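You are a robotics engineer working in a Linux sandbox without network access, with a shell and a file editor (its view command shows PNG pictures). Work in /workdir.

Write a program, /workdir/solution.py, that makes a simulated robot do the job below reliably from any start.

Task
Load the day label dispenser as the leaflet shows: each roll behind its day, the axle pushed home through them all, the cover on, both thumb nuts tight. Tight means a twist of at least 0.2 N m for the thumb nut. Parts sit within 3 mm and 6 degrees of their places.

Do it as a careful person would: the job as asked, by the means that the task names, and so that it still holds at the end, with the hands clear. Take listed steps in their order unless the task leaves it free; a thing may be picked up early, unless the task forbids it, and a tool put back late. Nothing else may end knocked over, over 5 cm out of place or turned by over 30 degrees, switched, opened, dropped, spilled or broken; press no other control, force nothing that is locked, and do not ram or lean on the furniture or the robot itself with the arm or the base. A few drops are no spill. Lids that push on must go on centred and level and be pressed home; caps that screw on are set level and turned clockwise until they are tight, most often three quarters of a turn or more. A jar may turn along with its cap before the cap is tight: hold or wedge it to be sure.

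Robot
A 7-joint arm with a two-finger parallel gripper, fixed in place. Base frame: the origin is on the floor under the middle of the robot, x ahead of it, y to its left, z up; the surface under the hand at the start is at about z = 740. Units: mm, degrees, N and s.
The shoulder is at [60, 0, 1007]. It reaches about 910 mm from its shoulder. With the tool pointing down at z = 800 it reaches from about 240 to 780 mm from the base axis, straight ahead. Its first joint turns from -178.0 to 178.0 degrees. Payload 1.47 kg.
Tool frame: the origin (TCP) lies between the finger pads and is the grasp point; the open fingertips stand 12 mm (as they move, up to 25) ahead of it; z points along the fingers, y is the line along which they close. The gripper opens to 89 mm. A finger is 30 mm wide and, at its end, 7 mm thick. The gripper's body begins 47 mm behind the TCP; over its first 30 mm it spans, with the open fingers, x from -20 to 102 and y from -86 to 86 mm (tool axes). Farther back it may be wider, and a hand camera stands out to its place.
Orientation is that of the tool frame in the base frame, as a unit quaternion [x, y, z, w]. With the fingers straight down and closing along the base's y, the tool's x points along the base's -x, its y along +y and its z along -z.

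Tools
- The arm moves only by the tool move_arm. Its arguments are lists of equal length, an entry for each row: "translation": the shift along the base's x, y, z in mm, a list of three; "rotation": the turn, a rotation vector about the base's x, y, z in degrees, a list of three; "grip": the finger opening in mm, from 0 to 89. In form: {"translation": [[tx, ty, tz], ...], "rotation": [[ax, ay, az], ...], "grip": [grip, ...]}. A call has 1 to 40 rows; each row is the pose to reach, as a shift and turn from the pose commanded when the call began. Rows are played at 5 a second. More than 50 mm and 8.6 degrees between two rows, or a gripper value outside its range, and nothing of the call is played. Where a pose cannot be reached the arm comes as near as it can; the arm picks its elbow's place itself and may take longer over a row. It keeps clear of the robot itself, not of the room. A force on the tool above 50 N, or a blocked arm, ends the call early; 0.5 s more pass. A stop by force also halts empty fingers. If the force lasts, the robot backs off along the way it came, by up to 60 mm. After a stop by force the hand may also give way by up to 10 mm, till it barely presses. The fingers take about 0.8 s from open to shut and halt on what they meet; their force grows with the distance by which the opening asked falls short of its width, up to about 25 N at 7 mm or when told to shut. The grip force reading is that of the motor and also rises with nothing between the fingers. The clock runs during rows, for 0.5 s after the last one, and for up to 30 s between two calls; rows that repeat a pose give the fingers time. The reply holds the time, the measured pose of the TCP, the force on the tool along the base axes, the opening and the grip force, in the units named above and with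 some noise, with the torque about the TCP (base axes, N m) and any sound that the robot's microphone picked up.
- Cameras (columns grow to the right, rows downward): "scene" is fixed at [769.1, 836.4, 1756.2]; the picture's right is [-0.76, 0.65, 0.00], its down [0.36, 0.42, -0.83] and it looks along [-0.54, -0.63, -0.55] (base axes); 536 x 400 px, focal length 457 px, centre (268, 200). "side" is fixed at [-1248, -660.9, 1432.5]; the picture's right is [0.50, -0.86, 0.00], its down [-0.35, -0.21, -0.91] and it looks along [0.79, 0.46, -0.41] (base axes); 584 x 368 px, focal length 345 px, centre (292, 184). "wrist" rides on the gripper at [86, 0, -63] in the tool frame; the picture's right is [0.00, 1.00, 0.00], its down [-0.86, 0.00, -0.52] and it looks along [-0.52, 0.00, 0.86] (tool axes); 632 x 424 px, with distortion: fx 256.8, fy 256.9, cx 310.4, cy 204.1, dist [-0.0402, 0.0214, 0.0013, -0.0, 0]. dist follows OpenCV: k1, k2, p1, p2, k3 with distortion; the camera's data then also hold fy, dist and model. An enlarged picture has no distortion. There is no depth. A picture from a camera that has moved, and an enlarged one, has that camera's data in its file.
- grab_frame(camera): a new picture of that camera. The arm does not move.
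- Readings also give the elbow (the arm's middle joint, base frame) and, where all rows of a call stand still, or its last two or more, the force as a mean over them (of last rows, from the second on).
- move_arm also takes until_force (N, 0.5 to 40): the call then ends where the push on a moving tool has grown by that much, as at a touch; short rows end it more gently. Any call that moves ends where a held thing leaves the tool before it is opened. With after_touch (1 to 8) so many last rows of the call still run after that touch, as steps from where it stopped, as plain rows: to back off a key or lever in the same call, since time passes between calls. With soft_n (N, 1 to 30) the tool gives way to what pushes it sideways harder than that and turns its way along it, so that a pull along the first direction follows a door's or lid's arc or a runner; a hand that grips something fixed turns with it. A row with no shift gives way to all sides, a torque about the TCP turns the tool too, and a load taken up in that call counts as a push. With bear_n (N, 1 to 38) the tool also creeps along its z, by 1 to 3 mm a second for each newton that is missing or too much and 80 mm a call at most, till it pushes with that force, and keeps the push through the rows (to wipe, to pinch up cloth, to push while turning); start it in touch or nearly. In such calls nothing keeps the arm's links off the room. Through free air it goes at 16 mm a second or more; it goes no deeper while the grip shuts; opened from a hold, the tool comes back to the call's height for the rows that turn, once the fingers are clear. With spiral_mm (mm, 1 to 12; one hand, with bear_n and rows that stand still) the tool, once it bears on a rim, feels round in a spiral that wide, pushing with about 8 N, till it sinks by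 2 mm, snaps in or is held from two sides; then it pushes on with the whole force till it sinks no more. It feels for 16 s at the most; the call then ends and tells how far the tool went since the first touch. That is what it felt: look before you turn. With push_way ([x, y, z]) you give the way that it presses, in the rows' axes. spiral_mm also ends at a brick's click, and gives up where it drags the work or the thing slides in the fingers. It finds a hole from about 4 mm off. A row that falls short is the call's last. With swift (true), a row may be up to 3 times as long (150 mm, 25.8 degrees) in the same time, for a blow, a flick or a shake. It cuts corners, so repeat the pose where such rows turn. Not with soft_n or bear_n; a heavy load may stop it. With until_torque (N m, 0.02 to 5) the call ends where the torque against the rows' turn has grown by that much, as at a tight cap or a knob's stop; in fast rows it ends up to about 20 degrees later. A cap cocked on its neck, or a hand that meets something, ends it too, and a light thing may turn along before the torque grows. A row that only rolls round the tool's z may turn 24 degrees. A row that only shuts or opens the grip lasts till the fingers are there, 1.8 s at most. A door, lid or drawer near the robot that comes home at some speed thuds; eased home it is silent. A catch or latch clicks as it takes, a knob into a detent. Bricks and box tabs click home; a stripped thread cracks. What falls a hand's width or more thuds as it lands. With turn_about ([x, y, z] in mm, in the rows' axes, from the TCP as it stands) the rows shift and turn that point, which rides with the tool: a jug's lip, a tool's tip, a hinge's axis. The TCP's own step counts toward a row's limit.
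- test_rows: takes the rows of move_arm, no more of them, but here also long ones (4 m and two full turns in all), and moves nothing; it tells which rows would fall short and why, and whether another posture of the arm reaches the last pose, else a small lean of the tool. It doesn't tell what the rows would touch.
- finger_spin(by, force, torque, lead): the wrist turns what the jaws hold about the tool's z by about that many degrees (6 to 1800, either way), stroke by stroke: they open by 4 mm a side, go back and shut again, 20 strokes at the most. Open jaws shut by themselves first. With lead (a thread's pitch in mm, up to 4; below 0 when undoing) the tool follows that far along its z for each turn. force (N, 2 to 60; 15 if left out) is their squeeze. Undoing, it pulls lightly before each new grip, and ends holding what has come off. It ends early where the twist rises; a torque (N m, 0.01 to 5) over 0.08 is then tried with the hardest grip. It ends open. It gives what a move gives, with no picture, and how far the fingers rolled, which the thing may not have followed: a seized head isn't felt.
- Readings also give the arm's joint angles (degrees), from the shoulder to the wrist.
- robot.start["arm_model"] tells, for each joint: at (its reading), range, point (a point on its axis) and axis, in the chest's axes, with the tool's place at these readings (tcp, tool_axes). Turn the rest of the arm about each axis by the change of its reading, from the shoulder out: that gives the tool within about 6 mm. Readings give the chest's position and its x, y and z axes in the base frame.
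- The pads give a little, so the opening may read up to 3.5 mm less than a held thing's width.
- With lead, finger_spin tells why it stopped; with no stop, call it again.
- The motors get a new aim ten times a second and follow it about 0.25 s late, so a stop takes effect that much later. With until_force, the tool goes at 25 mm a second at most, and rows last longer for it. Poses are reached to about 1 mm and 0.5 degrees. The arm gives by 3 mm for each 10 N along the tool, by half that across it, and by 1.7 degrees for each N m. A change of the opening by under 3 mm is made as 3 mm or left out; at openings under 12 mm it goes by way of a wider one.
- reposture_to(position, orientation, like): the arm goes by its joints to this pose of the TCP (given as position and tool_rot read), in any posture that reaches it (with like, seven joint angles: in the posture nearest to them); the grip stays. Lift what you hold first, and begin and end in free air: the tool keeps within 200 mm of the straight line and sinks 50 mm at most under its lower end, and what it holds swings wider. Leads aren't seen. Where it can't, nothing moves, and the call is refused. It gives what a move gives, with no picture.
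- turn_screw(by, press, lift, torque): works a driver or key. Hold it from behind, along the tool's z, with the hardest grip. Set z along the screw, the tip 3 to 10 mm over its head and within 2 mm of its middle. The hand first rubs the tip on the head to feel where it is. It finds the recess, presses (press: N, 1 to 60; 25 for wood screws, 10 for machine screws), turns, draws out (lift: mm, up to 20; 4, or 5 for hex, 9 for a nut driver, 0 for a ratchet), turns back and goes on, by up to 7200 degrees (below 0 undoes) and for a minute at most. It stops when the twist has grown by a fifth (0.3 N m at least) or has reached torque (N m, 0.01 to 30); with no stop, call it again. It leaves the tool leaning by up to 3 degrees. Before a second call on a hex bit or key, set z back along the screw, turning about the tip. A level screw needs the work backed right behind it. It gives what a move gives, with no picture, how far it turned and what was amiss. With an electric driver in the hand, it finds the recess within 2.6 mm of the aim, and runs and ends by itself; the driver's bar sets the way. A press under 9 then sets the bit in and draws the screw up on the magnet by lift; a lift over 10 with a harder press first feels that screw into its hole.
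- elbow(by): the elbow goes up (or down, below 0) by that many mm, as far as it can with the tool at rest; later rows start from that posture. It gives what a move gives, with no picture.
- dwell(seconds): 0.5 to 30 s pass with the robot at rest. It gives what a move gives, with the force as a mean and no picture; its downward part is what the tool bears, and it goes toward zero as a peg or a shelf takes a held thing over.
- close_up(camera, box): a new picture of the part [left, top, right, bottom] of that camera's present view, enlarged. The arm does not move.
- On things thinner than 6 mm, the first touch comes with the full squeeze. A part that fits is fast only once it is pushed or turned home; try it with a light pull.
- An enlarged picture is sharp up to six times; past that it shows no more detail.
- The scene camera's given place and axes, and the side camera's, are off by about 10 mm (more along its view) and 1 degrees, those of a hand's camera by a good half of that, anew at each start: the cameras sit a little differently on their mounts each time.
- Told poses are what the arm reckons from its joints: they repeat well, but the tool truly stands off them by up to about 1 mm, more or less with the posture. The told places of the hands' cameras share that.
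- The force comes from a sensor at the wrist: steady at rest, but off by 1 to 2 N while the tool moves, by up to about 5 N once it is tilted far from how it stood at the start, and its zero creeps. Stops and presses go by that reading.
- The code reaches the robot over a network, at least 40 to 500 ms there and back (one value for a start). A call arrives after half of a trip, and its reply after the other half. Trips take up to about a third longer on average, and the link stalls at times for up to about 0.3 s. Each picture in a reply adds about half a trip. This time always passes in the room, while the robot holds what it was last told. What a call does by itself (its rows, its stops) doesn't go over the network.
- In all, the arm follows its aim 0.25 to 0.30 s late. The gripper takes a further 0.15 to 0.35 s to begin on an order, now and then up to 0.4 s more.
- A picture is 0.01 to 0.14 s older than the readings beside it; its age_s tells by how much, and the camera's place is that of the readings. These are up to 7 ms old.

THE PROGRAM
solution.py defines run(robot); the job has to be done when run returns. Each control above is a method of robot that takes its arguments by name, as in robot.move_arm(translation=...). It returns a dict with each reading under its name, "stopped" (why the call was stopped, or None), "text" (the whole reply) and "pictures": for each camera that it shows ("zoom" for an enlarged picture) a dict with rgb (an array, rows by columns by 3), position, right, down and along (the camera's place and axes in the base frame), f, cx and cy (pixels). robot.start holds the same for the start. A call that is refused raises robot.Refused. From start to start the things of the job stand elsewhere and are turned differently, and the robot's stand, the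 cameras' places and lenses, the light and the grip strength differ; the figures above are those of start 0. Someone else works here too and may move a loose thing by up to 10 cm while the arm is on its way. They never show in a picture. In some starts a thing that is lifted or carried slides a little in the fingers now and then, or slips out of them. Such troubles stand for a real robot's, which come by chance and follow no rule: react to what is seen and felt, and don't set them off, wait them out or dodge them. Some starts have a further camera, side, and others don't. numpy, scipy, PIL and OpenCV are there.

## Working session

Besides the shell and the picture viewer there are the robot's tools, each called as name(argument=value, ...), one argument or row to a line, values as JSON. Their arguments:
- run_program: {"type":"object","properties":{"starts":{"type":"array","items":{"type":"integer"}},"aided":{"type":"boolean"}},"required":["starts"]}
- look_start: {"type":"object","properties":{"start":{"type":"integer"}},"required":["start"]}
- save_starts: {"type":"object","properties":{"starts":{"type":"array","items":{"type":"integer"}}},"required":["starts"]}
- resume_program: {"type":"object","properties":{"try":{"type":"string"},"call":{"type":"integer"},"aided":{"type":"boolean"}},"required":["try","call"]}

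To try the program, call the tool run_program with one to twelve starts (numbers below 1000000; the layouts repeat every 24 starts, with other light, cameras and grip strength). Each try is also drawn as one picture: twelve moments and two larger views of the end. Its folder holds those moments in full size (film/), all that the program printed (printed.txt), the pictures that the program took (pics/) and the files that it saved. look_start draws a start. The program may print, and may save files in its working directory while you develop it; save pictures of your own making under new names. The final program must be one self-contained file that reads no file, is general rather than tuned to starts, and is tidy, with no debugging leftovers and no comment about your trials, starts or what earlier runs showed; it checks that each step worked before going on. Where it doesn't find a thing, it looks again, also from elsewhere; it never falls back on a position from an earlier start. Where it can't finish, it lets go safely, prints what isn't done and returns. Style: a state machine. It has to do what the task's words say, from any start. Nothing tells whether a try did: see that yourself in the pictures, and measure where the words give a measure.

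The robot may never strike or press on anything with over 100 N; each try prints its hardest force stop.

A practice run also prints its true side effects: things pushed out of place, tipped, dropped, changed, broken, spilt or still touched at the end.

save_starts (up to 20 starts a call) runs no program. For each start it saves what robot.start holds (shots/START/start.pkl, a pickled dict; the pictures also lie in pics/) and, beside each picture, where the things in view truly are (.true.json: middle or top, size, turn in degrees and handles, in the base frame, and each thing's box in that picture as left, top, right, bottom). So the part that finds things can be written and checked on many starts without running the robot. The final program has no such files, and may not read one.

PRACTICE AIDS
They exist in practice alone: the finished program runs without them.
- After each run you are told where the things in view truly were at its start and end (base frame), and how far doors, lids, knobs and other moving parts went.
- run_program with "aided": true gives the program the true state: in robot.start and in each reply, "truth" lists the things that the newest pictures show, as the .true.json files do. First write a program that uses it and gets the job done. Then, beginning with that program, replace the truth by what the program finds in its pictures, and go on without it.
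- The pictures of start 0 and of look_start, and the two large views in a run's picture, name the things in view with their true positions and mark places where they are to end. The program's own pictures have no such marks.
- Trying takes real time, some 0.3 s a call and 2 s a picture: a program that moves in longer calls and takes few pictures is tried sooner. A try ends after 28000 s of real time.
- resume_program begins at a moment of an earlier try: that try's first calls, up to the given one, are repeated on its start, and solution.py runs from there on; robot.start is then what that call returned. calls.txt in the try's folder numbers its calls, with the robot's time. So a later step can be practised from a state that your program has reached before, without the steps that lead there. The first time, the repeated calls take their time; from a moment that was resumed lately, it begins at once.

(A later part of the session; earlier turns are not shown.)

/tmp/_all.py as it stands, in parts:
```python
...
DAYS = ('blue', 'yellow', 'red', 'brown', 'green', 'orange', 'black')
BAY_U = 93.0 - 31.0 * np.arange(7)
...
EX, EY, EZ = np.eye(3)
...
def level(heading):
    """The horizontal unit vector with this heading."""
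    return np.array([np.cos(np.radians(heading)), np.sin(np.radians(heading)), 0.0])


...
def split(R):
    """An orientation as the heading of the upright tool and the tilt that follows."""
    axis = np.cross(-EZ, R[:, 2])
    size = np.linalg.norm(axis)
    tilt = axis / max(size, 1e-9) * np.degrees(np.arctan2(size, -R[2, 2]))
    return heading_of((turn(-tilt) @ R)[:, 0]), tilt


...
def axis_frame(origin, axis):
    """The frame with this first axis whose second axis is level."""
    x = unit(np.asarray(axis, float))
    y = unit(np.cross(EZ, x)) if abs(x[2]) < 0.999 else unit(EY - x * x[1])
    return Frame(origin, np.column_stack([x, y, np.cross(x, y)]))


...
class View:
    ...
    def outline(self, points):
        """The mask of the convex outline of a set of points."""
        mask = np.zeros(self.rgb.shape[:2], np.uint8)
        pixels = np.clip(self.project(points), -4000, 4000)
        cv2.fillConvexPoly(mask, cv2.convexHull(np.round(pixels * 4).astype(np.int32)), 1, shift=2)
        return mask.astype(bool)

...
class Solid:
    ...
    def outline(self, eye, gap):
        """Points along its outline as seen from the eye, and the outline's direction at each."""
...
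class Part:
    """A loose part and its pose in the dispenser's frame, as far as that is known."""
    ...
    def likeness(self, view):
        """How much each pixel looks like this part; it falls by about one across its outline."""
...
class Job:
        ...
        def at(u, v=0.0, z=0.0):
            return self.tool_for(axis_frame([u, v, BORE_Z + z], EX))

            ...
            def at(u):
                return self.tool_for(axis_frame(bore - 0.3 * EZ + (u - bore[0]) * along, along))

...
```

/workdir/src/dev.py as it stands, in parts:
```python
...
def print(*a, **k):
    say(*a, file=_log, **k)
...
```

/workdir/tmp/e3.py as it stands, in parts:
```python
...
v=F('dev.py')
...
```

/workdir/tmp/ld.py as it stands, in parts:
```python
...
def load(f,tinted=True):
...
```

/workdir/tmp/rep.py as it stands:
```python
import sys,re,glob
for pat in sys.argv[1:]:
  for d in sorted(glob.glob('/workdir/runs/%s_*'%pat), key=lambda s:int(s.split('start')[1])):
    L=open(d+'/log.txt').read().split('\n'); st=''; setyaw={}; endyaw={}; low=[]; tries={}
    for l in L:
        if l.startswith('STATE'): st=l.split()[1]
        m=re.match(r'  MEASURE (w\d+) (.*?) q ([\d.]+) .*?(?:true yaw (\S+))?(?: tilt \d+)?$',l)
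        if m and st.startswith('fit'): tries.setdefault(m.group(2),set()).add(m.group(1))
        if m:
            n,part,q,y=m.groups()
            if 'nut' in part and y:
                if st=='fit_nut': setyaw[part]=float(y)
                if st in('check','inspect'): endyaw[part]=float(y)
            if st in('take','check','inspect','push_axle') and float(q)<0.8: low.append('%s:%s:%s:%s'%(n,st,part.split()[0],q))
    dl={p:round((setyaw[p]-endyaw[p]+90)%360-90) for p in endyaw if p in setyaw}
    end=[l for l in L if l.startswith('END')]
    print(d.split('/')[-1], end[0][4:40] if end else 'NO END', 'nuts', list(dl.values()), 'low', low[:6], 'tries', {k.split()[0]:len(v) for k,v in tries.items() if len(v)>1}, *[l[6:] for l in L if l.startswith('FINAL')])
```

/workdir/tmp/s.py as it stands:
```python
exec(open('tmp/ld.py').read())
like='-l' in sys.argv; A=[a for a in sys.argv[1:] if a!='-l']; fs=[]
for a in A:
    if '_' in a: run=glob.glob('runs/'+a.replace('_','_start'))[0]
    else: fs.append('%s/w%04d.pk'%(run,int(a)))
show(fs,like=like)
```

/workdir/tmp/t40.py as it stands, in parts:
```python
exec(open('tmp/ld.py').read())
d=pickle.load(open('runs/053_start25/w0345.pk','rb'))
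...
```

```bash
cd /workdir && python3 tmp/rep.py 055; grep -E "STATE|TROUBLE|MEASURE.*(brown|orange)|EXAMINE|TRUE (brown|orange)" runs/055_start19/log.txt | cut -c1-200 | head -120
```

```text
055_start0 done calls 415 t 1052.6 [] nuts [34, 58] low [] tries {} rolls [0.9 1.8 0. ] axle [ 0.1 -1.1 -1. ] cover [ 0.4 -1.1  0. ]
055_start4 done calls 375 t 1011.2 [] nuts [33, 33] low ['w0210:check:cover:0.71'] tries {} rolls [1.  2.1 0. ] axle [-0.5  1.  -1. ] cover [-1.  0.  0.]
055_start5 done calls 375 t 989.2 [] nuts [33, 33] low ['w0213:check:cover:0.76'] tries {} rolls [0.9 1.9 0. ] axle [-0.6 -0.3 -1. ] cover [ 1.1 -0.4  0. ]
055_start6 done calls 497 t 1242.8 [] nuts [32, 28] low ['w0147:check:black:0.79', 'w0207:check:cover:0.79'] tries {} rolls [1.  1.8 0. ] axle [-0.5 -1.  -1. ] cover [ 0. -0.  0.]
055_start10 done calls 551 t 1348.9 [] nuts [34, 32] low ['w0297:check:black:0.79', 'w0311:inspect:black:0.78'] tries {} rolls [1.  2.1 0. ] axle [-0.5 -1.  -1. ] cover [-0.  0.  0.]
055_start13 done calls 469 t 1105.8 [] nuts [35, 32] low [] tries {} rolls [1.  1.2 0. ] axle [-0.5 -0.  -1. ] cover [-0.  1.  0.]
055_start14 done calls 568 t 1276.5 [] nuts [34, 34] low ['w0181:inspect:brown:0.77'] tries {'cover': 4, 'SUN': 4} rolls [2. 1. 0.] axle [-0.5 -1.  -1. ] cover [0. 0. 0.]
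055_start15 done calls 541 t 1209.1 [] nuts [30, 30] low [] tries {'black': 2, 'SUN': 7} rolls [1. 2. 0.] axle [-0.5 -0.  -1. ] cover [-1. -0.  0.]
055_start17 done calls 381 t 958.6 [] nuts [33, 33] low ['w0218:check:cover:0.73'] tries {} rolls [1.3 1.9 0. ] axle [-0.6  1.1 -1. ] cover [0.4 0.4 0. ]
055_start19 search calls 600 t 968.6 ['orange ro nuts [] low ['w0167:take:red:0.76', 'w0167:take:red:0.76'] tries {}
055_start20 done calls 507 t 1314.7 [] nuts [37, 35] low ['w0211:check:cover:0.79'] tries {'MON': 6} rolls [1.  1.1 0. ] axle [-0.5  0.  -1. ] cover [-0. -0.  0.]
055_start23 done calls 375 t 993.5 [] nuts [34, 35] low [] tries {} rolls [0.  2.1 0. ] axle [-0.5  0.  -1. ] cover [-1. -1.  0.]
STATE locate None t=0
STATE calibrate None t=14
STATE choose None t=52
STATE survey blue roll t=54
  MEASURE w0031 brown roll q 0.97 [-205.8   33.7   29.9] moved [ 0.4  0.2 -0.1] [ 0.  -0.1  0.1] h 0.1 z 0.1 err [ 0.4 -0.4  0.1] true yaw -89.9 tilt 90
  MEASURE w0033 orange roll q 1.00 [-261.8   33.7   30.1] moved [0.5 0.2 0.1] [-0.   0.3  0.1] h 0.1 z -0.3 err [ 0.4 -0.4  0.3] true yaw -89.9 tilt 90
STATE choose blue roll t=67
STATE take blue roll t=69
STATE fit_roll blue roll t=84
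STATE check blue roll t=104
STATE choose blue roll t=106
STATE take yellow roll t=107
STATE fit_roll yellow roll t=120
STATE check yellow roll t=140
STATE choose yellow roll t=142
STATE take red roll t=143
STATE fit_roll red roll t=158
TROUBLE fit_roll red roll the arm was stopped on its way: stopped in row 12: the held thing left the tool; the commanded pose is now the measured one
STATE recover red roll t=161
STATE choose red roll t=163
STATE survey red roll t=164
STATE search red roll t=181
  EXAMINE [109, 111, 113] red roll q 1.00 [-150.    52.5   13.2] h -9 tilt 0  2.5s
STATE choose red roll t=197
STATE take red roll t=201
TROUBLE take red roll the fingers met something beside the red roll
STATE recover red roll t=215
STATE choose red roll t=221
STATE survey red roll t=222
  MEASURE w0149 brown roll q 0.13 [-498.9  395.2   12.6] moved [1.3 4.5 0.1] [ 0. -0.  0.] h -123.2 z 90.0 
  MEASURE w0150 brown roll q 0.24 [-494.5  380.9   26.1] moved [-2.4  6.2  0.1] [-0.   0.   1.1] h 71.1 z -0.0 
STATE search red roll t=254
  EXAMINE [157, 160, 162] red roll q 0.99 [-149.9   52.5   13.3] h -12 tilt 1  2.4s
STATE choose red roll t=270
STATE take red roll t=273
STATE set_aside red roll t=299
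STATE take red roll t=320
STATE fit_roll red roll t=345
STATE check red roll t=364
STATE choose red roll t=366
STATE survey brown roll t=367
  MEASURE w0205 brown roll q 0.00 [ 0.  0. 46.] moved [0. 0. 0.] [0. 0. 0.] h 0.0 z 0.0 err [218.2 -37.1  24.2] true yaw -35.9 tilt 168
  MEASURE w0210 brown roll q 0.10 [ 2.6  0.  46. ] moved [2.6 0.  0. ] [ 0.   0.  -0.2] h -0.2 z -0.0 err [220.8 -37.1  24.2] true yaw -35.9 tilt 168
  MEASURE w0214 brown roll q 0.00 [ 0.  0. 46.] moved [0. 0. 0.] [0. 0. 0.] h 0.0 z 0.0 err [218.2 -37.1  24.2] true yaw -35.9 tilt 168
  MEASURE w0219 brown roll q 0.00 [ 0.  0. 46.] moved [0. 0. 0.] [0. 0. 0.] h 0.0 z 0.0 err [218.2 -37.1  24.2] true yaw -35.9 tilt 168
  MEASURE w0222 orange roll q 0.44 [-262.8   33.    30. ] moved [-2.6  5.1 -0. ] [ 0.  -0.  -0.7] h 19.3 z 0.0 err [-3.6 -1.1  0.2] true yaw -92.9 tilt 90
  MEASURE w0223 orange roll q 0.38 [-246.8   32.8   16.5] moved [6.8 2.8 0. ] [ 0. -0.  0.] h -123.1 z 90.0 err [ 12.4  -1.3 -13.3] true yaw -92.9 tilt 90
  MEASURE w0227 brown roll q 0.00 [ 0.  0. 46.] moved [0. 0. 0.] [0. 0. 0.] h 0.0 z 0.0 err [218.2 -37.1  24.2] true yaw -35.9 tilt 168
STATE search brown roll t=406
  EXAMINE [231, 233, 235] brown roll q 0.86 [-259.5   33.5   30.4] h 177 tilt 90 err [-41.3  -3.7   8.5] true yaw -35.9 tilt 168 2.4s
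STATE choose brown roll t=422
STATE take brown roll t=425
  MEASURE w0239 brown roll q 0.88 [-258.8   33.5   31.2] moved [ 0.7 -0.   0.9] [-0.  -0.   0.1] h 177.1 z 0.3 err [-40.6  -3.7   9.4] true yaw -35.9 tilt 168
  MEASURE w0239 brown roll q 0.88 [-259.2   33.5   30.4] moved [-0. -0.  0.] [-0. -0.  0.] h 177.1 z 0.3 err [-41.   -3.7   8.5] true yaw -35.9 tilt 168
STATE fit_roll brown roll t=441
  MEASURE w0245 brown roll q 0.87 [  0.9  -0.6 129.8] moved [ 0.5 -0.7  0. ] [-0. -0.  0.] h 179.9 z -0.1 err [219.1 -37.7 107.9] true yaw -35.9 tilt 168
  MEASURE w0245 brown roll q 0.82 [  0.8  -0.6 129.7] moved [ 0.5 -0.7  8.9] [-0.  -0.1  0. ] h 179.9 z -0.1 err [219.  -37.7 107.9] true yaw -35.9 tilt 168
STATE check brown roll t=460
  MEASURE w0252 brown roll q 0.99 [-0.3 -0.5 46.1] moved [-0.3 -0.5  0.1] [ 0.  -0.  -0.2] h -0.2 z 0.0 err [217.9 -37.7  24.3] true yaw -35.9 tilt 168
STATE choose brown roll t=462
STATE take green roll t=463
STATE fit_roll green roll t=477
STATE check green roll t=496
STATE choose green roll t=499
STATE survey orange roll t=500
  MEASURE w0276 orange roll q 0.00 [-62.   0.  46.] moved [0. 0. 0.] [0. 0. 0.] h 0.0 z 0.0 err [-61.8   0.7   0.2] true yaw -89.9 tilt 90
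  MEASURE w0279 orange roll q 0.00 [-62.   0.  46.] moved [0. 0. 0.] [0. 0. 0.] h 0.0 z 0.0 err [-61.8   0.7   0.2] true yaw -89.9 tilt 90
  MEASURE w0284 orange roll q 0.00 [-62.   0.  46.] moved [0. 0. 0.] [0. 0. 0.] h 0.0 z 0.0 err [-61.8   0.7   0.2] true yaw -89.9 tilt 90
  MEASURE w0289 orange roll q 0.00 [-62.   0.  46.] moved [0. 0. 0.] [0. 0. 0.] h 0.0 z 0.0 err [-61.8   0.7   0.2] true yaw -89.9 tilt 90
STATE search orange roll t=535
TROUBLE search orange roll the orange roll was not found
   TRUE brown label roll [-218.2   37.1   21.8] yaw -35.9 tilt 168 [742.0, 781.0]  
   TRUE orange label roll [-0.2 -0.7 45.8] yaw -89.9 tilt 90 [755.0, 816.0]  
STATE recover orange roll t=535
STATE choose orange roll t=538
STATE survey orange roll t=539
  MEASURE w0306 orange roll q 0.00 [-62.   0.  46.] moved [0. 0. 0.] [0. 0. 0.] h 0.0 z 0.0 err [-61.8   0.7   0.2] true yaw -89.9 tilt 90
  MEASURE w0310 orange roll q 0.00 [-62.   0.  46.] moved [0. 0. 0.] [0. 0. 0.] h 0.0 z 0.0 err [-61.8   0.7   0.2] true yaw -89.9 tilt 90
  MEASURE w0315 orange roll q 0.00 [-62.   0.  46.] moved [0. 0. 0.] [0. 0. 0.] h 0.0 z 0.0 err [-61.8   0.7   0.2] true yaw -89.9 tilt 90
  MEASURE w0320 orange roll q 0.00 [-62.   0.  46.] moved [0. 0. 0.] [0. 0. 0.] h 0.0 z 0.0 err [-61.8   0.7   0.2] true yaw -89.9 tilt 90
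STATE search orange roll t=579
TROUBLE search orange roll the orange roll was not found
   TRUE brown label roll [-218.2   37.1   21.8] yaw -35.9 tilt 168 [742.0, 781.0]  
   TRUE orange label roll [-0.2 -0.7 45.8] yaw -89.9 tilt 90 [755.0, 816.0]  
STATE recover orange roll t=579
STATE choose orange roll t=582
STATE survey orange roll t=583
  MEASURE w0340 orange roll q 0.07 [-57.1  -0.   46. ] moved [ 4.9 -0.   0. ] [ 0.   0.  -0.4] h -0.4 z -0.0 err [-56.9   0.7   0.2] true yaw -89.9 tilt 90
  MEASURE w0344 orange roll q 0.00 [-62.   0.  46.] moved [0. 0. 0.] [0. 0. 0.] h 0.0 z 0.0 err [-61.8   0.7   0.2] true yaw -89.9 tilt 90
  MEASURE w0349 orange roll q 0.00 [-62.   0.  46.] moved [0. 0. 0.] [0. 0. 0.] h 0.0 z 0.0 err [-61.8   0.7   0.2] true yaw -89.9 tilt 90
  MEASURE w0355 orange roll q 0.00 [-62.   0.  46.] moved [0. 0. 0.] [0. 0. 0.] h 0.0 z 0.0 err [-61.8   0.7   0.2] true yaw -89.9 tilt 90
STATE search orange roll t=625
TROUBLE search orange roll the orange roll was not found
   TRUE brown label roll [-218.2   37.1   21.8] yaw -35.9 tilt 168 [742.0, 781.0]  
   TRUE orange label roll [-0.2 -0.7 45.8] yaw -89.9 tilt 90 [755.0, 816.0]  
STATE recover orange roll t=625
STATE choose orange roll t=628
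STATE survey orange roll t=629
  MEASURE w0371 orange roll q 0.10 [-62.1  -0.2  46. ] moved [-0.1 -0.2 -0. ] [ 0.   0.  -0.1] h -0.1 z -0.0 err [-62.    0.4   0.2] true yaw -89.9 tilt 90
  MEASURE w0375 orange roll q 0.00 [-62.   0.  46.] moved [0. 0. 0.] [0. 0. 0.] h 0.0 z 0.0 err [-61.8   0.7   0.2] true yaw -89.9 tilt 90
  MEASURE w0379 orange roll q 0.00 [-62.   0.  46.] moved [0. 0. 0.] [0. 0. 0.] h 0.0 z 0.0 err [-61.8   0.7   0.2] true yaw -89.9 tilt 90
  MEASURE w0388 orange roll q 0.00 [-62.   0.  46.] moved [0. 0. 0.] [0. 0. 0.] h 0.0 z 0.0 err [-61.8   0.7   0.2] true yaw -89.9 tilt 90
STATE search orange roll t=670
TROUBLE search orange roll the orange roll was not found
   TRUE brown label roll [-218.2   37.1   21.8] yaw -35.9 tilt 168 [742.0, 781.0]  
   TRUE orange label roll [-0.2 -0.7 45.8] yaw -89.9 tilt 90 [755.0, 816.0]  
STATE recover orange roll t=670
STATE choose orange roll t=672
STATE survey orange roll t=673
  MEASURE w0406 orange roll q 0.10 [-58.8   0.1  46. ] moved [3.2 0.1 0. ] [ 0.   0.  -0.5] h -0.5 z -0.0 err [-58.6   0.8   0.2] true yaw -89.9 tilt 90
  MEASURE w0410 orange roll q 0.00 [-62.   0.  46.] moved [0. 0. 0.] [0. 0. 0.] h 0.0 z 0.0 err [-61.8   0.7   0.2] true yaw -89.9 tilt 90
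  MEASURE w0415 orange roll q 0.00 [-62.   0.  46.] moved [0. 0. 0.] [0. 0. 0.] h 0.0 z 0.0 err [-61.8   0.7   0.2] true yaw -89.9 tilt 90
  MEASURE w0420 orange roll q 0.00 [-62.   0.  46.] moved [0. 0. 0.] [0. 0. 0.] h 0.0 z 0.0 err [-61.8   0.7   0.2] true yaw -89.9 tilt 90
STATE search orange roll t=714
TROUBLE search orange roll the orange roll was not found
   TRUE brown label roll [-218.2   37.1   21.8] yaw -35.9 tilt 168 [742.0, 781.0]  
   TRUE orange label roll [-0.2 -0.7 45.8] yaw -89.9 tilt 90 [755.0, 816.0]  
STATE recover orange roll t=714
STATE choose orange roll t=717
STATE survey orange roll t=718
```

```bash
cd /workdir && sed -n '/STATE fit_roll red/,/STATE fit_roll red roll t=345/p' runs/055_start19/log.txt | grep -E "^   \[|TRUE|MEASURE|STATE" | cut -c1-190 | head -70; python3 tmp/s.py 055_19 109 113 119 167 222 231
```

```text
STATE fit_roll red roll t=158
   [84 t=160.6] 16  p=[-47.6  15.2 164.3] F=[ 0.1 -0.4  0.1] M=[0.07 0.   0.02] w=16.3 gf=2.0 j=[18, 37, -18, 78, 12, 57, -1] stopped in row 12: the held thing left the tool  
STATE recover red roll t=161
   [86 t=162.1] 3  p=[-47.7  15.2 164.4] F=[-0.1 -0.3  0. ] M=[0.04 0.01 0.01] w=0.0 gf=20.3 j=[18, 37, -18, 78, 12, 56, -1]   
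   [87 t=163.0] elbow {'by': 300.0} p=[-47.7  15.2 164.3] F=[-0.3 -0.3  0.1] M=[ 0.04 -0.03  0.01] w=0.0 gf=19.8 j=[18, 37, -18, 78, 12, 56, -1]  {'out of reach, approached as far as the arm
STATE choose red roll t=163
STATE survey red roll t=164
  MEASURE w0091 red roll q 0.95 [-150.2   53.    12.6] moved [ 1.7 -0.3  0.1] [-0. -0.  0.] h 154.4 z 90.0 
  MEASURE w0092 green roll q 0.30 [-345.   -50.5   29.9] moved [ 8.4  1.7 -0.1] [ 0.   0.  -1.1] h -41.1 z -0.0 
  MEASURE w0093 green roll q 0.42 [-360.6  -56.6   16.4] moved [ 6.1 -1.9 -0.1] [-0. -0.  0.] h 131.9 z 90.0 
  MEASURE w0094 black roll q 0.98 [-290.8  -51.8   29.9] moved [ 0.8  0.4 -0.1] [0.  0.1 8.6] h -1.4 z -0.1 
  MEASURE w0095 axle q 1.69 [-65.3 180.2   8.2] moved [-0.1  1.2 -0. ] [-0.  -0.  -0.1] h 21.4 z -1.3 
  MEASURE w0096 cover q 0.96 [ -0.5 -86.4  15.5] moved [0.5 0.6 0.5] [ 0.1 -0.3 -0.3] h 1.7 z 0.3 
  MEASURE w0097 MON nut q 0.98 [-230.2  162.9    8. ] moved [-1.2  1.4  0. ] [ 0. -0.  0.] h -96.7 z 90.0 
  MEASURE w0098 SUN nut q 0.55 [-228.1   31.9   17.5] moved [ 0.6 -0.6 -0. ] [-0.   0.  -0.2] h 19.8 z -0.0 
  MEASURE w0099 SUN nut q 0.59 [-225.4   33.4   12. ] moved [ 2.9  0.1 -0. ] [ 0.  0. -0.] h -58.6 z 90.0 
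  MEASURE w0102 green roll q 0.93 [-346.3  -52.3   30.1] moved [0.7 0.1 0.1] [ 0. -0.  0.] h 0.0 z 0.0 
  MEASURE w0103 SUN nut q 1.00 [-319.1  164.     8. ] moved [-0.4  0.7  0. ] [-0. -0.  0.] h 160.8 z 90.0 
STATE search red roll t=181
   [108 t=187.1] 26  p=[-180.    11.   150.1] F=[ 0.2 -0.1 -0. ] M=[0.03 0.03 0.01] w=88.7 gf=0.1 j=[0, 9, 3, 124, 21, 31, -144]   
   [110 t=190.9] 14  p=[-106.8  -41.6  116. ] F=[ 0.6 -0.2 -0.3] M=[0.04 0.07 0.04] w=88.7 gf=0.0 j=[-13, 56, 3, 54, 28, 94, -130]   
   [112 t=196.3] 22  p=[-142.9   62.6  159.3] F=[ 0.1 -0.4 -0.1] M=[0.05 0.01 0.  ] w=88.7 gf=0.0 j=[27, 32, -18, 84, 3, 71, -45]   
   [114 t=197.4] elbow {'by': 300.0} p=[-142.9   62.6  159.3] F=[ 0.1 -0.3 -0.1] M=[0.03 0.02 0.  ] w=88.7 gf=0.0 j=[27, 32, -18, 84, 3, 71, -45]  {'out of reach, approached as far as the ar
STATE choose red roll t=197
   [115 t=200.8] 1  p=[-142.9   62.6  159.3] F=[ 0.2 -0.3 -0.1] M=[ 0.01  0.05 -0.01] w=88.7 gf=0.0 j=[27, 32, -18, 84, 3, 71, -45]   
STATE take red roll t=201
   [116 t=208.4] 26  p=[-225.8   60.6   66.7] F=[0.6 0.5 0.4] M=[-0.01  0.12 -0.05] w=81.9 gf=0.0 j=[53, 17, -34, 141, -147, 33, 175]   
  MEASURE w0117 red roll q 1.00 [-150.7   53.    13.8] moved [-0.7  0.5  0.6] [ 0. -0. -0.] h -10.5 z 89.7 
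  MEASURE w0117 red roll q 1.00 [-150.4   53.    13.2] moved [-0.  0.  0.] [ 0. -0. -0.] h -11.0 z 89.7 
   [118 t=211.5] 4  p=[-209.1   58.8   56.5] F=[0.2 0.3 0.5] M=[-0.01  0.07 -0.04] w=63.9 gf=0.0 j=[44, 20, -26, 137, -149, 34, 175]   
   [119 t=214.0] 14 {'until_force': 5.0} p=[-183.3   56.4   43. ] F=[-0.6 -0.   1.9] M=[-0.05  0.12 -0.04] w=63.9 gf=0.0 j=[36, 24, -19, 132, -150, 34, 175] stopped in row 10: TOUCH  
   [120 t=215.4] 27 {'until_force': 5.0} p=[-182.1   56.4   43.1] F=[-0.5  0.3  3.3] M=[-0.1   0.16 -0.07] w=63.9 gf=0.1 j=[32, 24, -15, 132, -150, 35, 173] stopped in row 3: TOUCH  
STATE recover red roll t=215
   [122 t=216.8] 3  p=[-182.1   56.4   43. ] F=[-0.1  0.3  3.3] M=[-0.1   0.14 -0.05] w=63.9 gf=0.7 j=[32, 24, -15, 132, -150, 35, 173]   
   [123 t=219.9] 8 {'until_force': 10.0} p=[-183.    56.5  101.8] F=[-0.   0.4  0.3] M=[-0.03  0.06 -0.06] w=63.9 gf=0.1 j=[32, 14, -17, 134, -145, 29, 164]   
   [124 t=220.9] elbow {'by': 300.0} p=[-182.9   56.7  101.8] F=[0.1 0.2 0.2] M=[-0.02  0.05 -0.03] w=63.9 gf=0.1 j=[32, 14, -17, 134, -145, 29, 164]  {'out of reach, approached as far as th
STATE choose red roll t=221
STATE survey red roll t=222
  MEASURE w0139 red roll q 0.98 [-149.9   52.3   12.7] moved [0.3 0.4 0.2] [-0.  0.  0.] h 19.8 z 90.0 
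  MEASURE w0140 green roll q 0.94 [-346.3  -52.2   30.1] moved [ 0.2 -0.   0.1] [ 0.  -0.1 -0. ] h -0.0 z 0.1 
  MEASURE w0141 black roll q 0.92 [-290.2  -52.4   29.9] moved [-0.2  0.2 -0.1] [ 0.   0.2 -0.4] h -0.4 z -0.2 
  MEASURE w0142 axle q 1.00 [-64.9 179.6   8.2] moved [ 1.   1.2 -0. ] [-0.  -0.  -0.1] h 21.4 z -1.3 
  MEASURE w0143 axle q 0.00 [-254.4   10.5    8.2] moved [-1.1  2.2 -0. ] [ 0.  0. -0.] h -179.0 z -1.3 
  MEASURE w0144 cover q 1.00 [  0.1 -87.3  14.9] moved [ 0.2 -0.9 -0.1] [ 0.1 -0.1 -0.4] h 1.6 z 0.1 
  MEASURE w0145 MON nut q 0.99 [-230.1  162.3    8. ] moved [-0.1  0.5  0. ] [-0. -0.  0.] h 123.0 z 90.0 
  MEASURE w0146 SUN nut q 1.00 [-318.7  164.1    8. ] moved [-0.7  1.   0. ] [ 0.  0. -0.] h -22.3 z 90.0 
  MEASURE w0149 brown roll q 0.13 [-498.9  395.2   12.6] moved [1.3 4.5 0.1] [ 0. -0.  0.] h -123.2 z 90.0 
  MEASURE w0150 brown roll q 0.24 [-494.5  380.9   26.1] moved [-2.4  6.2  0.1] [-0.   0.   1.1] h 71.1 z -0.0 
  MEASURE w0151 axle q 1.11 [-64.9 179.1   8.2] moved [2.  0.1 0. ] [-0.  -0.  -0.6] h 21.4 z -1.3 
STATE search red roll t=254
   [156 t=259.2] 23  p=[-183.2   92.1  150.6] F=[ 0.  -0.2  0.1] M=[0.01 0.   0.  ] w=88.7 gf=0.2 j=[28, 13, -10, 118, -21, 39, 160]   
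   [158 t=264.0] 19  p=[-145.4   41.4  159.3] F=[ 0.1 -0.3 -0.1] M=[0.03 0.05 0.01] w=88.7 gf=0.0 j=[2, 26, 3, 92, 9, 64, 66]   
   [159 t=265.1] 2  p=[-145.3   41.4  159.4] F=[ 0.2 -0.3  0.1] M=[0.05 0.03 0.  ] w=88.7 gf=0.1 j=[2, 26, 3, 92, 9, 64, 66]   
   [161 t=269.0] 15  p=[-145.7  163.   109.4] F=[ 0.3 -0.3 -0.1] M=[ 0.02  0.   -0.01] w=88.7 gf=0.3 j=[37, 60, -9, 49, -26, 97, 106]   
   [163 t=270.2] elbow {'by': 300.0} p=[-145.7  162.9  109.3] F=[ 0.2 -0.2  0.1] M=[ 0.02  0.01 -0.03] w=88.7 gf=0.0 j=[37, 60, -9, 49, -26, 97, 106]  {'out of reach, approached as far as th
STATE choose red roll t=270
   [164 t=273.4] 1  p=[-145.7  162.9  109.3] F=[ 0.1 -0.2  0.1] M=[ 0.04  0.01 -0.02] w=88.7 gf=0.1 j=[37, 60, -9, 49, -26, 97, 106]   
STATE take red roll t=273
   [165 t=283.4] 40  p=[-175.5   79.6  140.2] F=[-0.2 -0.1 -0.1] M=[ 0.   -0.01  0.  ] w=81.9 gf=0.0 j=[2, 13, 16, 120, -41, 35, -71]   
   [166 t=286.8] 14  p=[-184.4   59.3   94.3] F=[ 0.2  0.1 -0.1] M=[0.01 0.01 0.  ] w=81.9 gf=0.0 j=[-3, 15, 13, 130, -59, 14, -105]   
  MEASURE w0167 red roll q 0.76 [-151.3   53.    13.9] moved [-1.4  0.4  0.6] [-0.1 -0.1  0. ] h -9.3 z 88.9 
  MEASURE w0167 red roll q 0.76 [-150.4   52.8   13.3] moved [ 0. -0.  0.] [-0. -0.  0.] h -8.9 z 89.0 
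   [168 t=290.0] 4  p=[-176.6   57.4   76.4] F=[0.3 0.1 0.1] M=[-0.04  0.07 -0.03] w=63.9 gf=0.0 j=[-2, 19, 10, 127, -63, 13, -101]   
   [169 t=293.5] 14 {'until_force': 5.0} p=[-149.6   52.6   28.7] F=[0.1 0.1 0.2] M=[-0.01  0.04 -0.01] w=63.9 gf=0.0 j=[0, 29, 7, 119, -75, 11, -92]   
   [170 t=295.6] 4  p=[-149.8   52.7   28.9] F=[0.1 0.2 0.2] M=[-0.02  0.03 -0.02] w=50.7 gf=27.8 j=[0, 29, 7, 119, -75, 11, -92]   
   [171 t=298.7] 6 {'until_force': 15.0} p=[-150.2   52.9   88.8] F=[ 0.2  0.  -0.1] M=[-0.    0.05  0.  ] w=50.7 gf=27.2 j=[-6, 21, 15, 123, -59, 16, -107]   
STATE set_aside red roll t=299
   [172 t=307.4] 40  p=[-155.7  230.    85.6] F=[0.4 0.4 0.2] M=[-0.03  0.14 -0.04] w=50.7 gf=27.9 j=[17, 28, 15, 117, -125, 39, 142]   
   [173 t=310.0] 10 {'until_force': 3.0} p=[-155.6  230.5   37.7] F=[0.3 0.4 0.3] M=[-0.04  0.12 -0.06] w=50.7 gf=27.3 j=[18, 35, 15, 116, -130, 43, 146]   
   [174 t=313.1] 11 {'until_force': 3.0} p=[-155.1  230.4   24.6] F=[0.5 0.4 1.4] M=[-0.03  0.11 -0.04] w=50.7 gf=27.8 j=[18, 37, 15, 115, -131, 44, 148] stopped in row 11: TOUCH  Traceback (most recent call last):
  File "/workdir/tmp/s.py", line 6, in <module>
    show(fs,like=like)
    ~~~~^^^^^^^^^^^^^^
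  File "<string>", line 74, in show
  File "<string>", line 24, in load
FileNotFoundError: [Errno 2] No such file or directory: 'runs/055_start19/w0119.pk'
```

View /workdir/tmp/a.png

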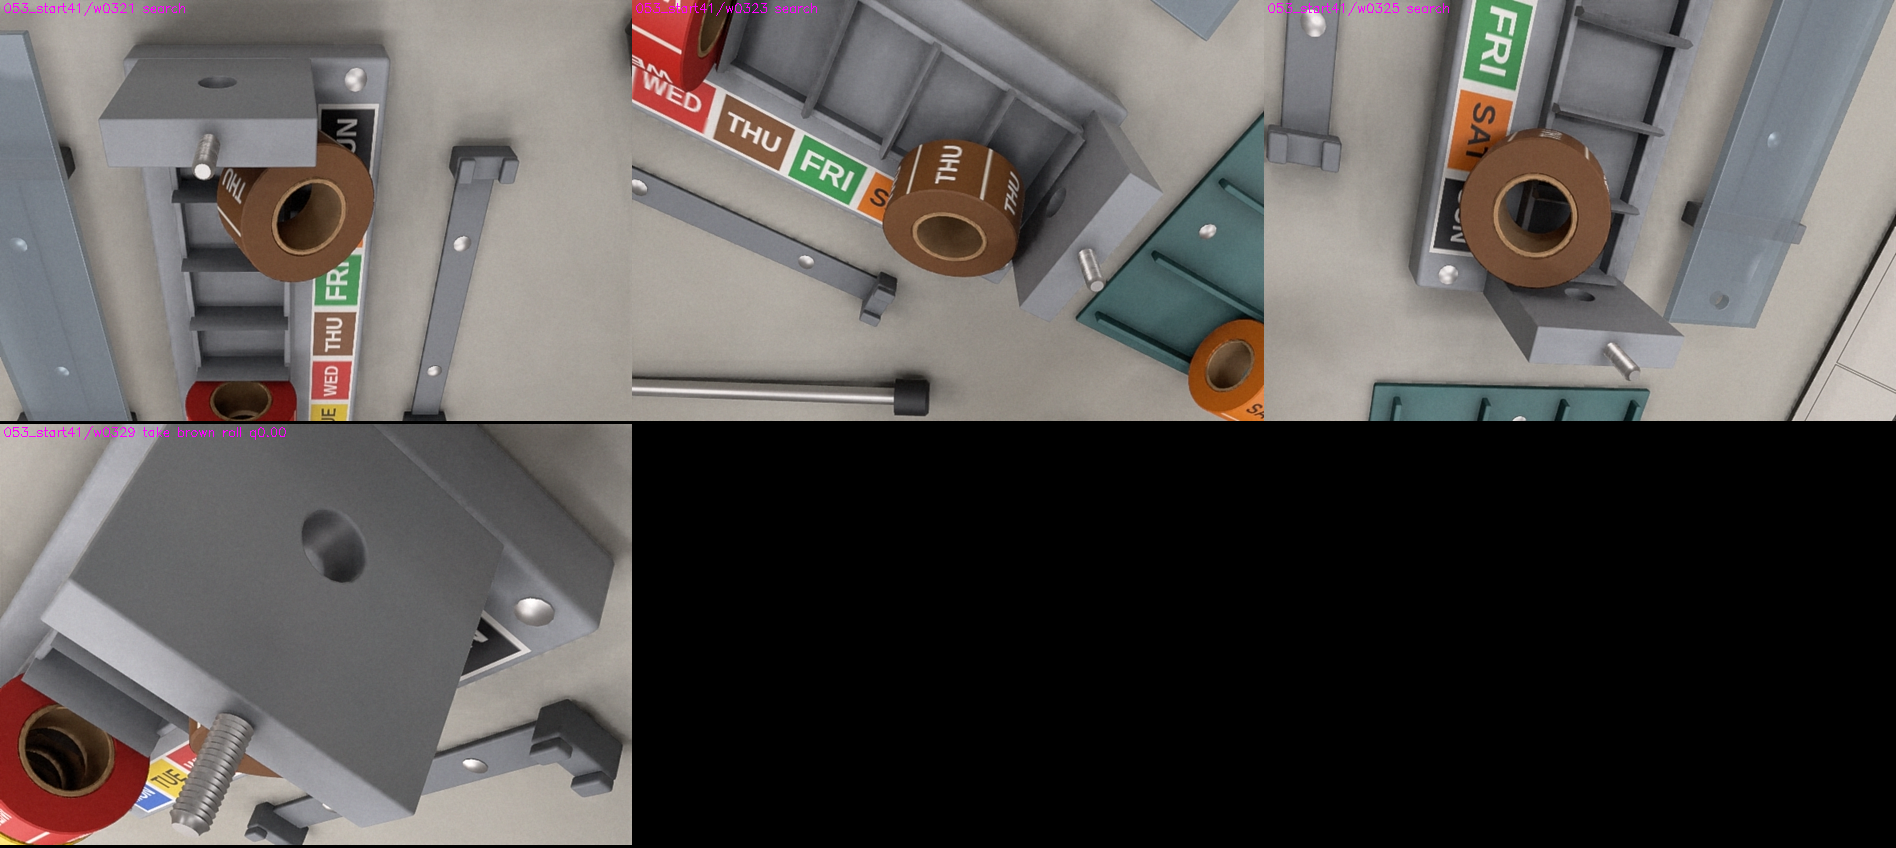

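```bash
cd /workdir && ls runs/055_start19/w0{08,09,1,2}*.pk | xargs -n1 basename | tr '\n' ' '; python3 tmp/s.py 055_19 90 101 109 222 231 233
```

```text
w0090.pk w0091.pk w0092.pk w0093.pk w0094.pk w0095.pk w0096.pk w0097.pk w0098.pk w0099.pk w0101.pk w0102.pk w0103.pk w0105.pk w0107.pk w0109.pk w0111.pk w0113.pk w0117.pk w0138.pk w0139.pk w0140.pk w0141.pk w0142.pk w0143.pk w0144.pk w0145.pk w0146.pk w0148.pk w0149.pk w0150.pk w0151.pk w0153.pk w0155.pk w0157.pk w0160.pk w0162.pk w0167.pk w0188.pk w0194.pk w0201.pk w0204.pk w0205.pk w0207.pk w0209.pk w0210.pk w0213.pk w0214.pk w0216.pk w0218.pk w0219.pk w0221.pk w0222.pk w0223.pk w0226.pk w0227.pk w0229.pk w0231.pk w0233.pk w0235.pk w0239.pk w0245.pk w0252.pk w0255.pk w0261.pk w0268.pk w0271.pk w0273.pk w0275.pk w0276.pk w0278.pk w0279.pk w0281.pk w0283.pk w0284.pk w0286.pk w0288.pk w0289.pk w0291.pk w0297.pk w0298.pk w0299.pk ls: cannot access 'runs/055_start19/w008*.pk': No such file or directory
```

View /workdir/tmp/a.png

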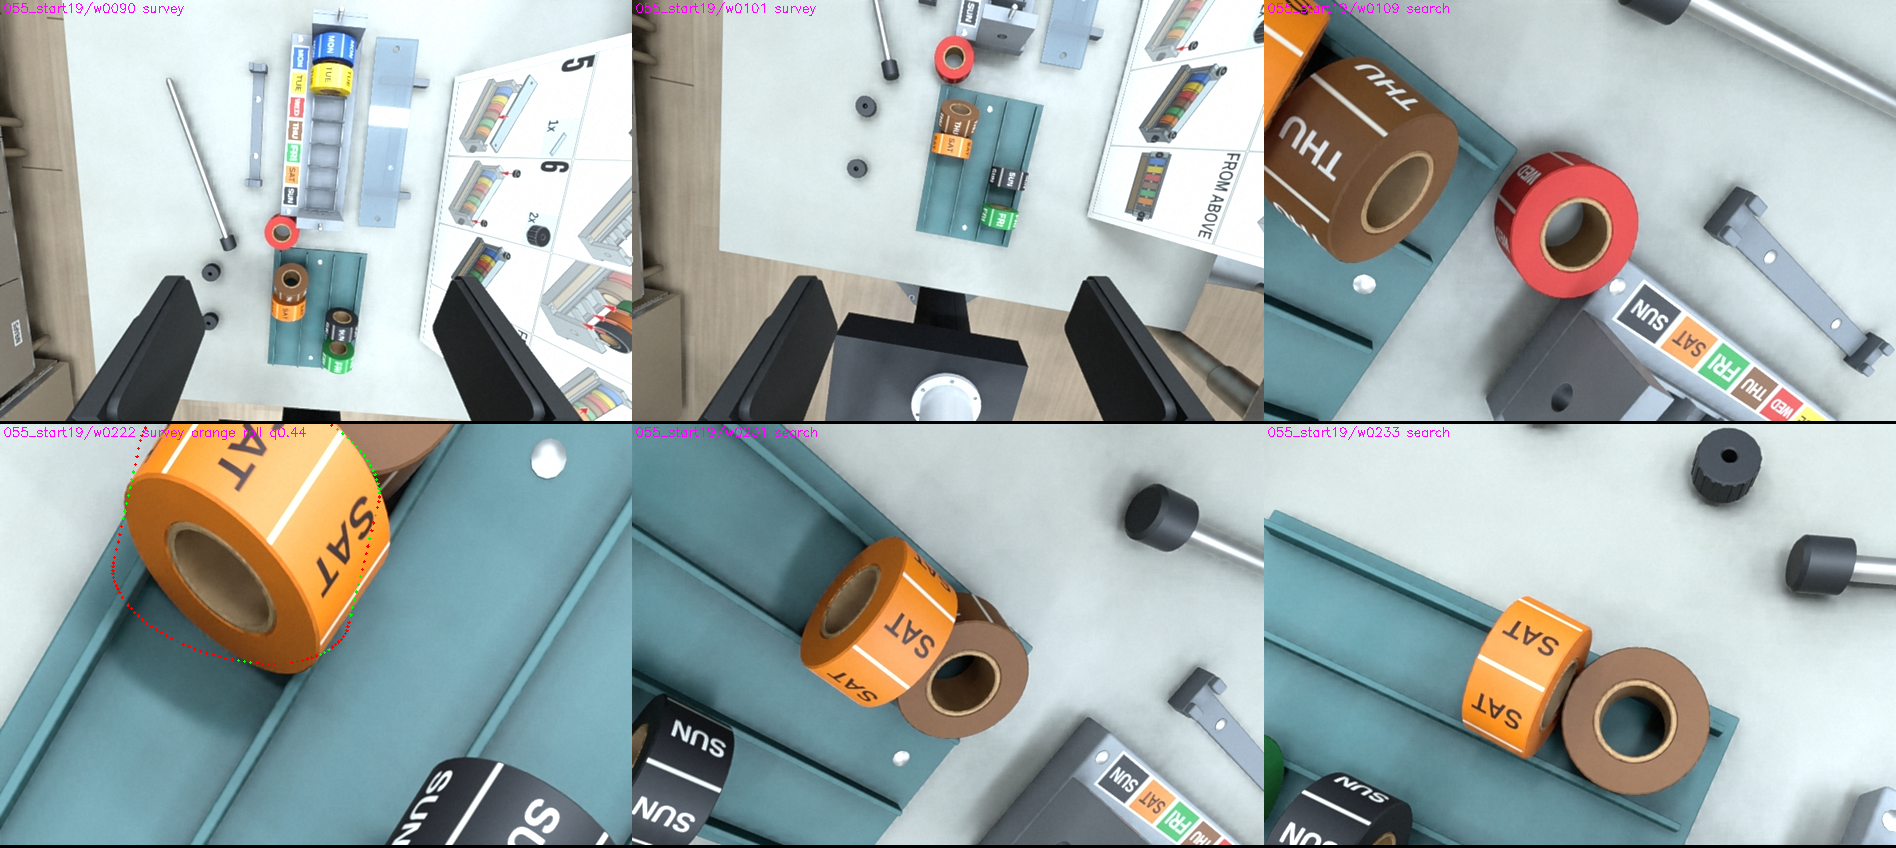

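```bash
cd /workdir && cat > tmp/t41.py <<'EOF'
exec(open('tmp/ld.py').read())
import re,random
out=[]
for log in sorted(glob.glob('runs/0[3-5]*_start*/log.txt')):
    run=os.path.dirname(log); seen=set()
    for l in open(log):
        m=re.match(r'  MEASURE (w\d+) (brown|orange) roll q ([\d.]+) \[(.*?)\] moved .* h (\S+) z (\S+) err \[(.*?)\]',l)
        if not m or float(m[3])<0.7 or m[1] in seen: continue
        if np.abs(np.array(m[7].split(),float)).max()>3.5: continue
        seen.add(m[1]); f='%s/%s.pk'%(run,m[1])
        if not os.path.exists(f): continue
        try: v=load(f)
        except Exception as e: continue
        h,z=float(m[5]),np.radians(float(m[6]))
        pose=axis_frame(np.array(m[4].split(),float),level(h)*np.cos(z)+np.sin(z)*EZ)
        part=Part('roll',m[2],axis_frame([BAY_U[DAYS.index(m[2])],0,46.],EX))
        ins=v.outline(pose.out(part.points*0.95))&v.free
        like=np.nan_to_num(part.likeness(v))>0.5
        sel=ins&like
        if sel.sum()<300: continue
        rim=sel&~v.outline(pose.out(part.points*[0.95,0.62,0.62]))
        idx=np.random.choice(sel.sum(),400)
        out.append(dict(f=f,tag=v.tag,name=m[2],pose=(pose.origin,pose.axes),hue=v.hue[sel][idx],sat=v.sat[sel][idx],val=v.val[sel][idx],white=v.white))
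pickle.dump(out,open('tmp/bo.pk','wb')); print(len(out))
EOF
time python3 tmp/t41.py
cat > tmp/t42.py <<'EOF'
import pickle,numpy as np,cv2
D=pickle.load(open('/workdir/tmp/bo.pk','rb'))
np.set_printoptions(precision=2,suppress=True)
im=np.zeros((2,520,650,3),np.float32)
for d in D:
    k=2 if d['name']=='orange' else 1
    np.add.at(im[0][...,k],(np.clip((1.02-d['sat'])*500,0,519).astype(int),np.clip(d['val']*500,0,649).astype(int)),1)
    im[1][int((1.02-np.median(d['sat']))*500)-1:,int(np.median(d['val'])*500)-1:][:3,:3,k]=100
cv2.imwrite('/workdir/tmp/a.png',np.hstack(list((np.clip(np.log1p(im)/3,0,1)*255).astype(np.uint8))))
for name in('brown','orange'):
    for nm,fn in dict(chroma=lambda d:np.median(d['sat']*d['val']),c75=lambda d:np.percentile(d['sat']*d['val'],75),sat=lambda d:np.median(d['sat']),val=lambda d:np.median(d['val']),hue=lambda d:np.median(d['hue'])).items():
        print(name,nm,np.percentile([fn(d) for d in D if d['name']==name],[0,1,5,50,95,99,100]))
EOF
python3 tmp/t42.py
```

```text
863
brown chroma [0.21 0.22 0.24 0.31 0.37 0.4  0.42]
brown c75 [0.22 0.24 0.26 0.35 0.41 0.43 0.45]
brown sat [0.41 0.42 0.45 0.53 0.63 0.67 0.68]
brown val [0.31 0.34 0.4  0.65 0.77 0.81 0.87]
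brown hue [22.02 22.3  23.07 24.76 25.96 26.49 26.91]
orange chroma [0.38 0.43 0.46 0.76 0.91 0.98 1.07]
orange c75 [0.46 0.5  0.61 0.85 1.02 1.08 1.2 ]
orange sat [0.57 0.58 0.62 0.75 0.91 0.92 0.92]
orange val [0.45 0.49 0.55 1.06 1.28 1.35 1.41]
orange hue [23.51 24.26 24.94 26.58 28.27 30.03 30.83]
real	0m17.805s
user	0m16.569s
sys	0m1.128s
```

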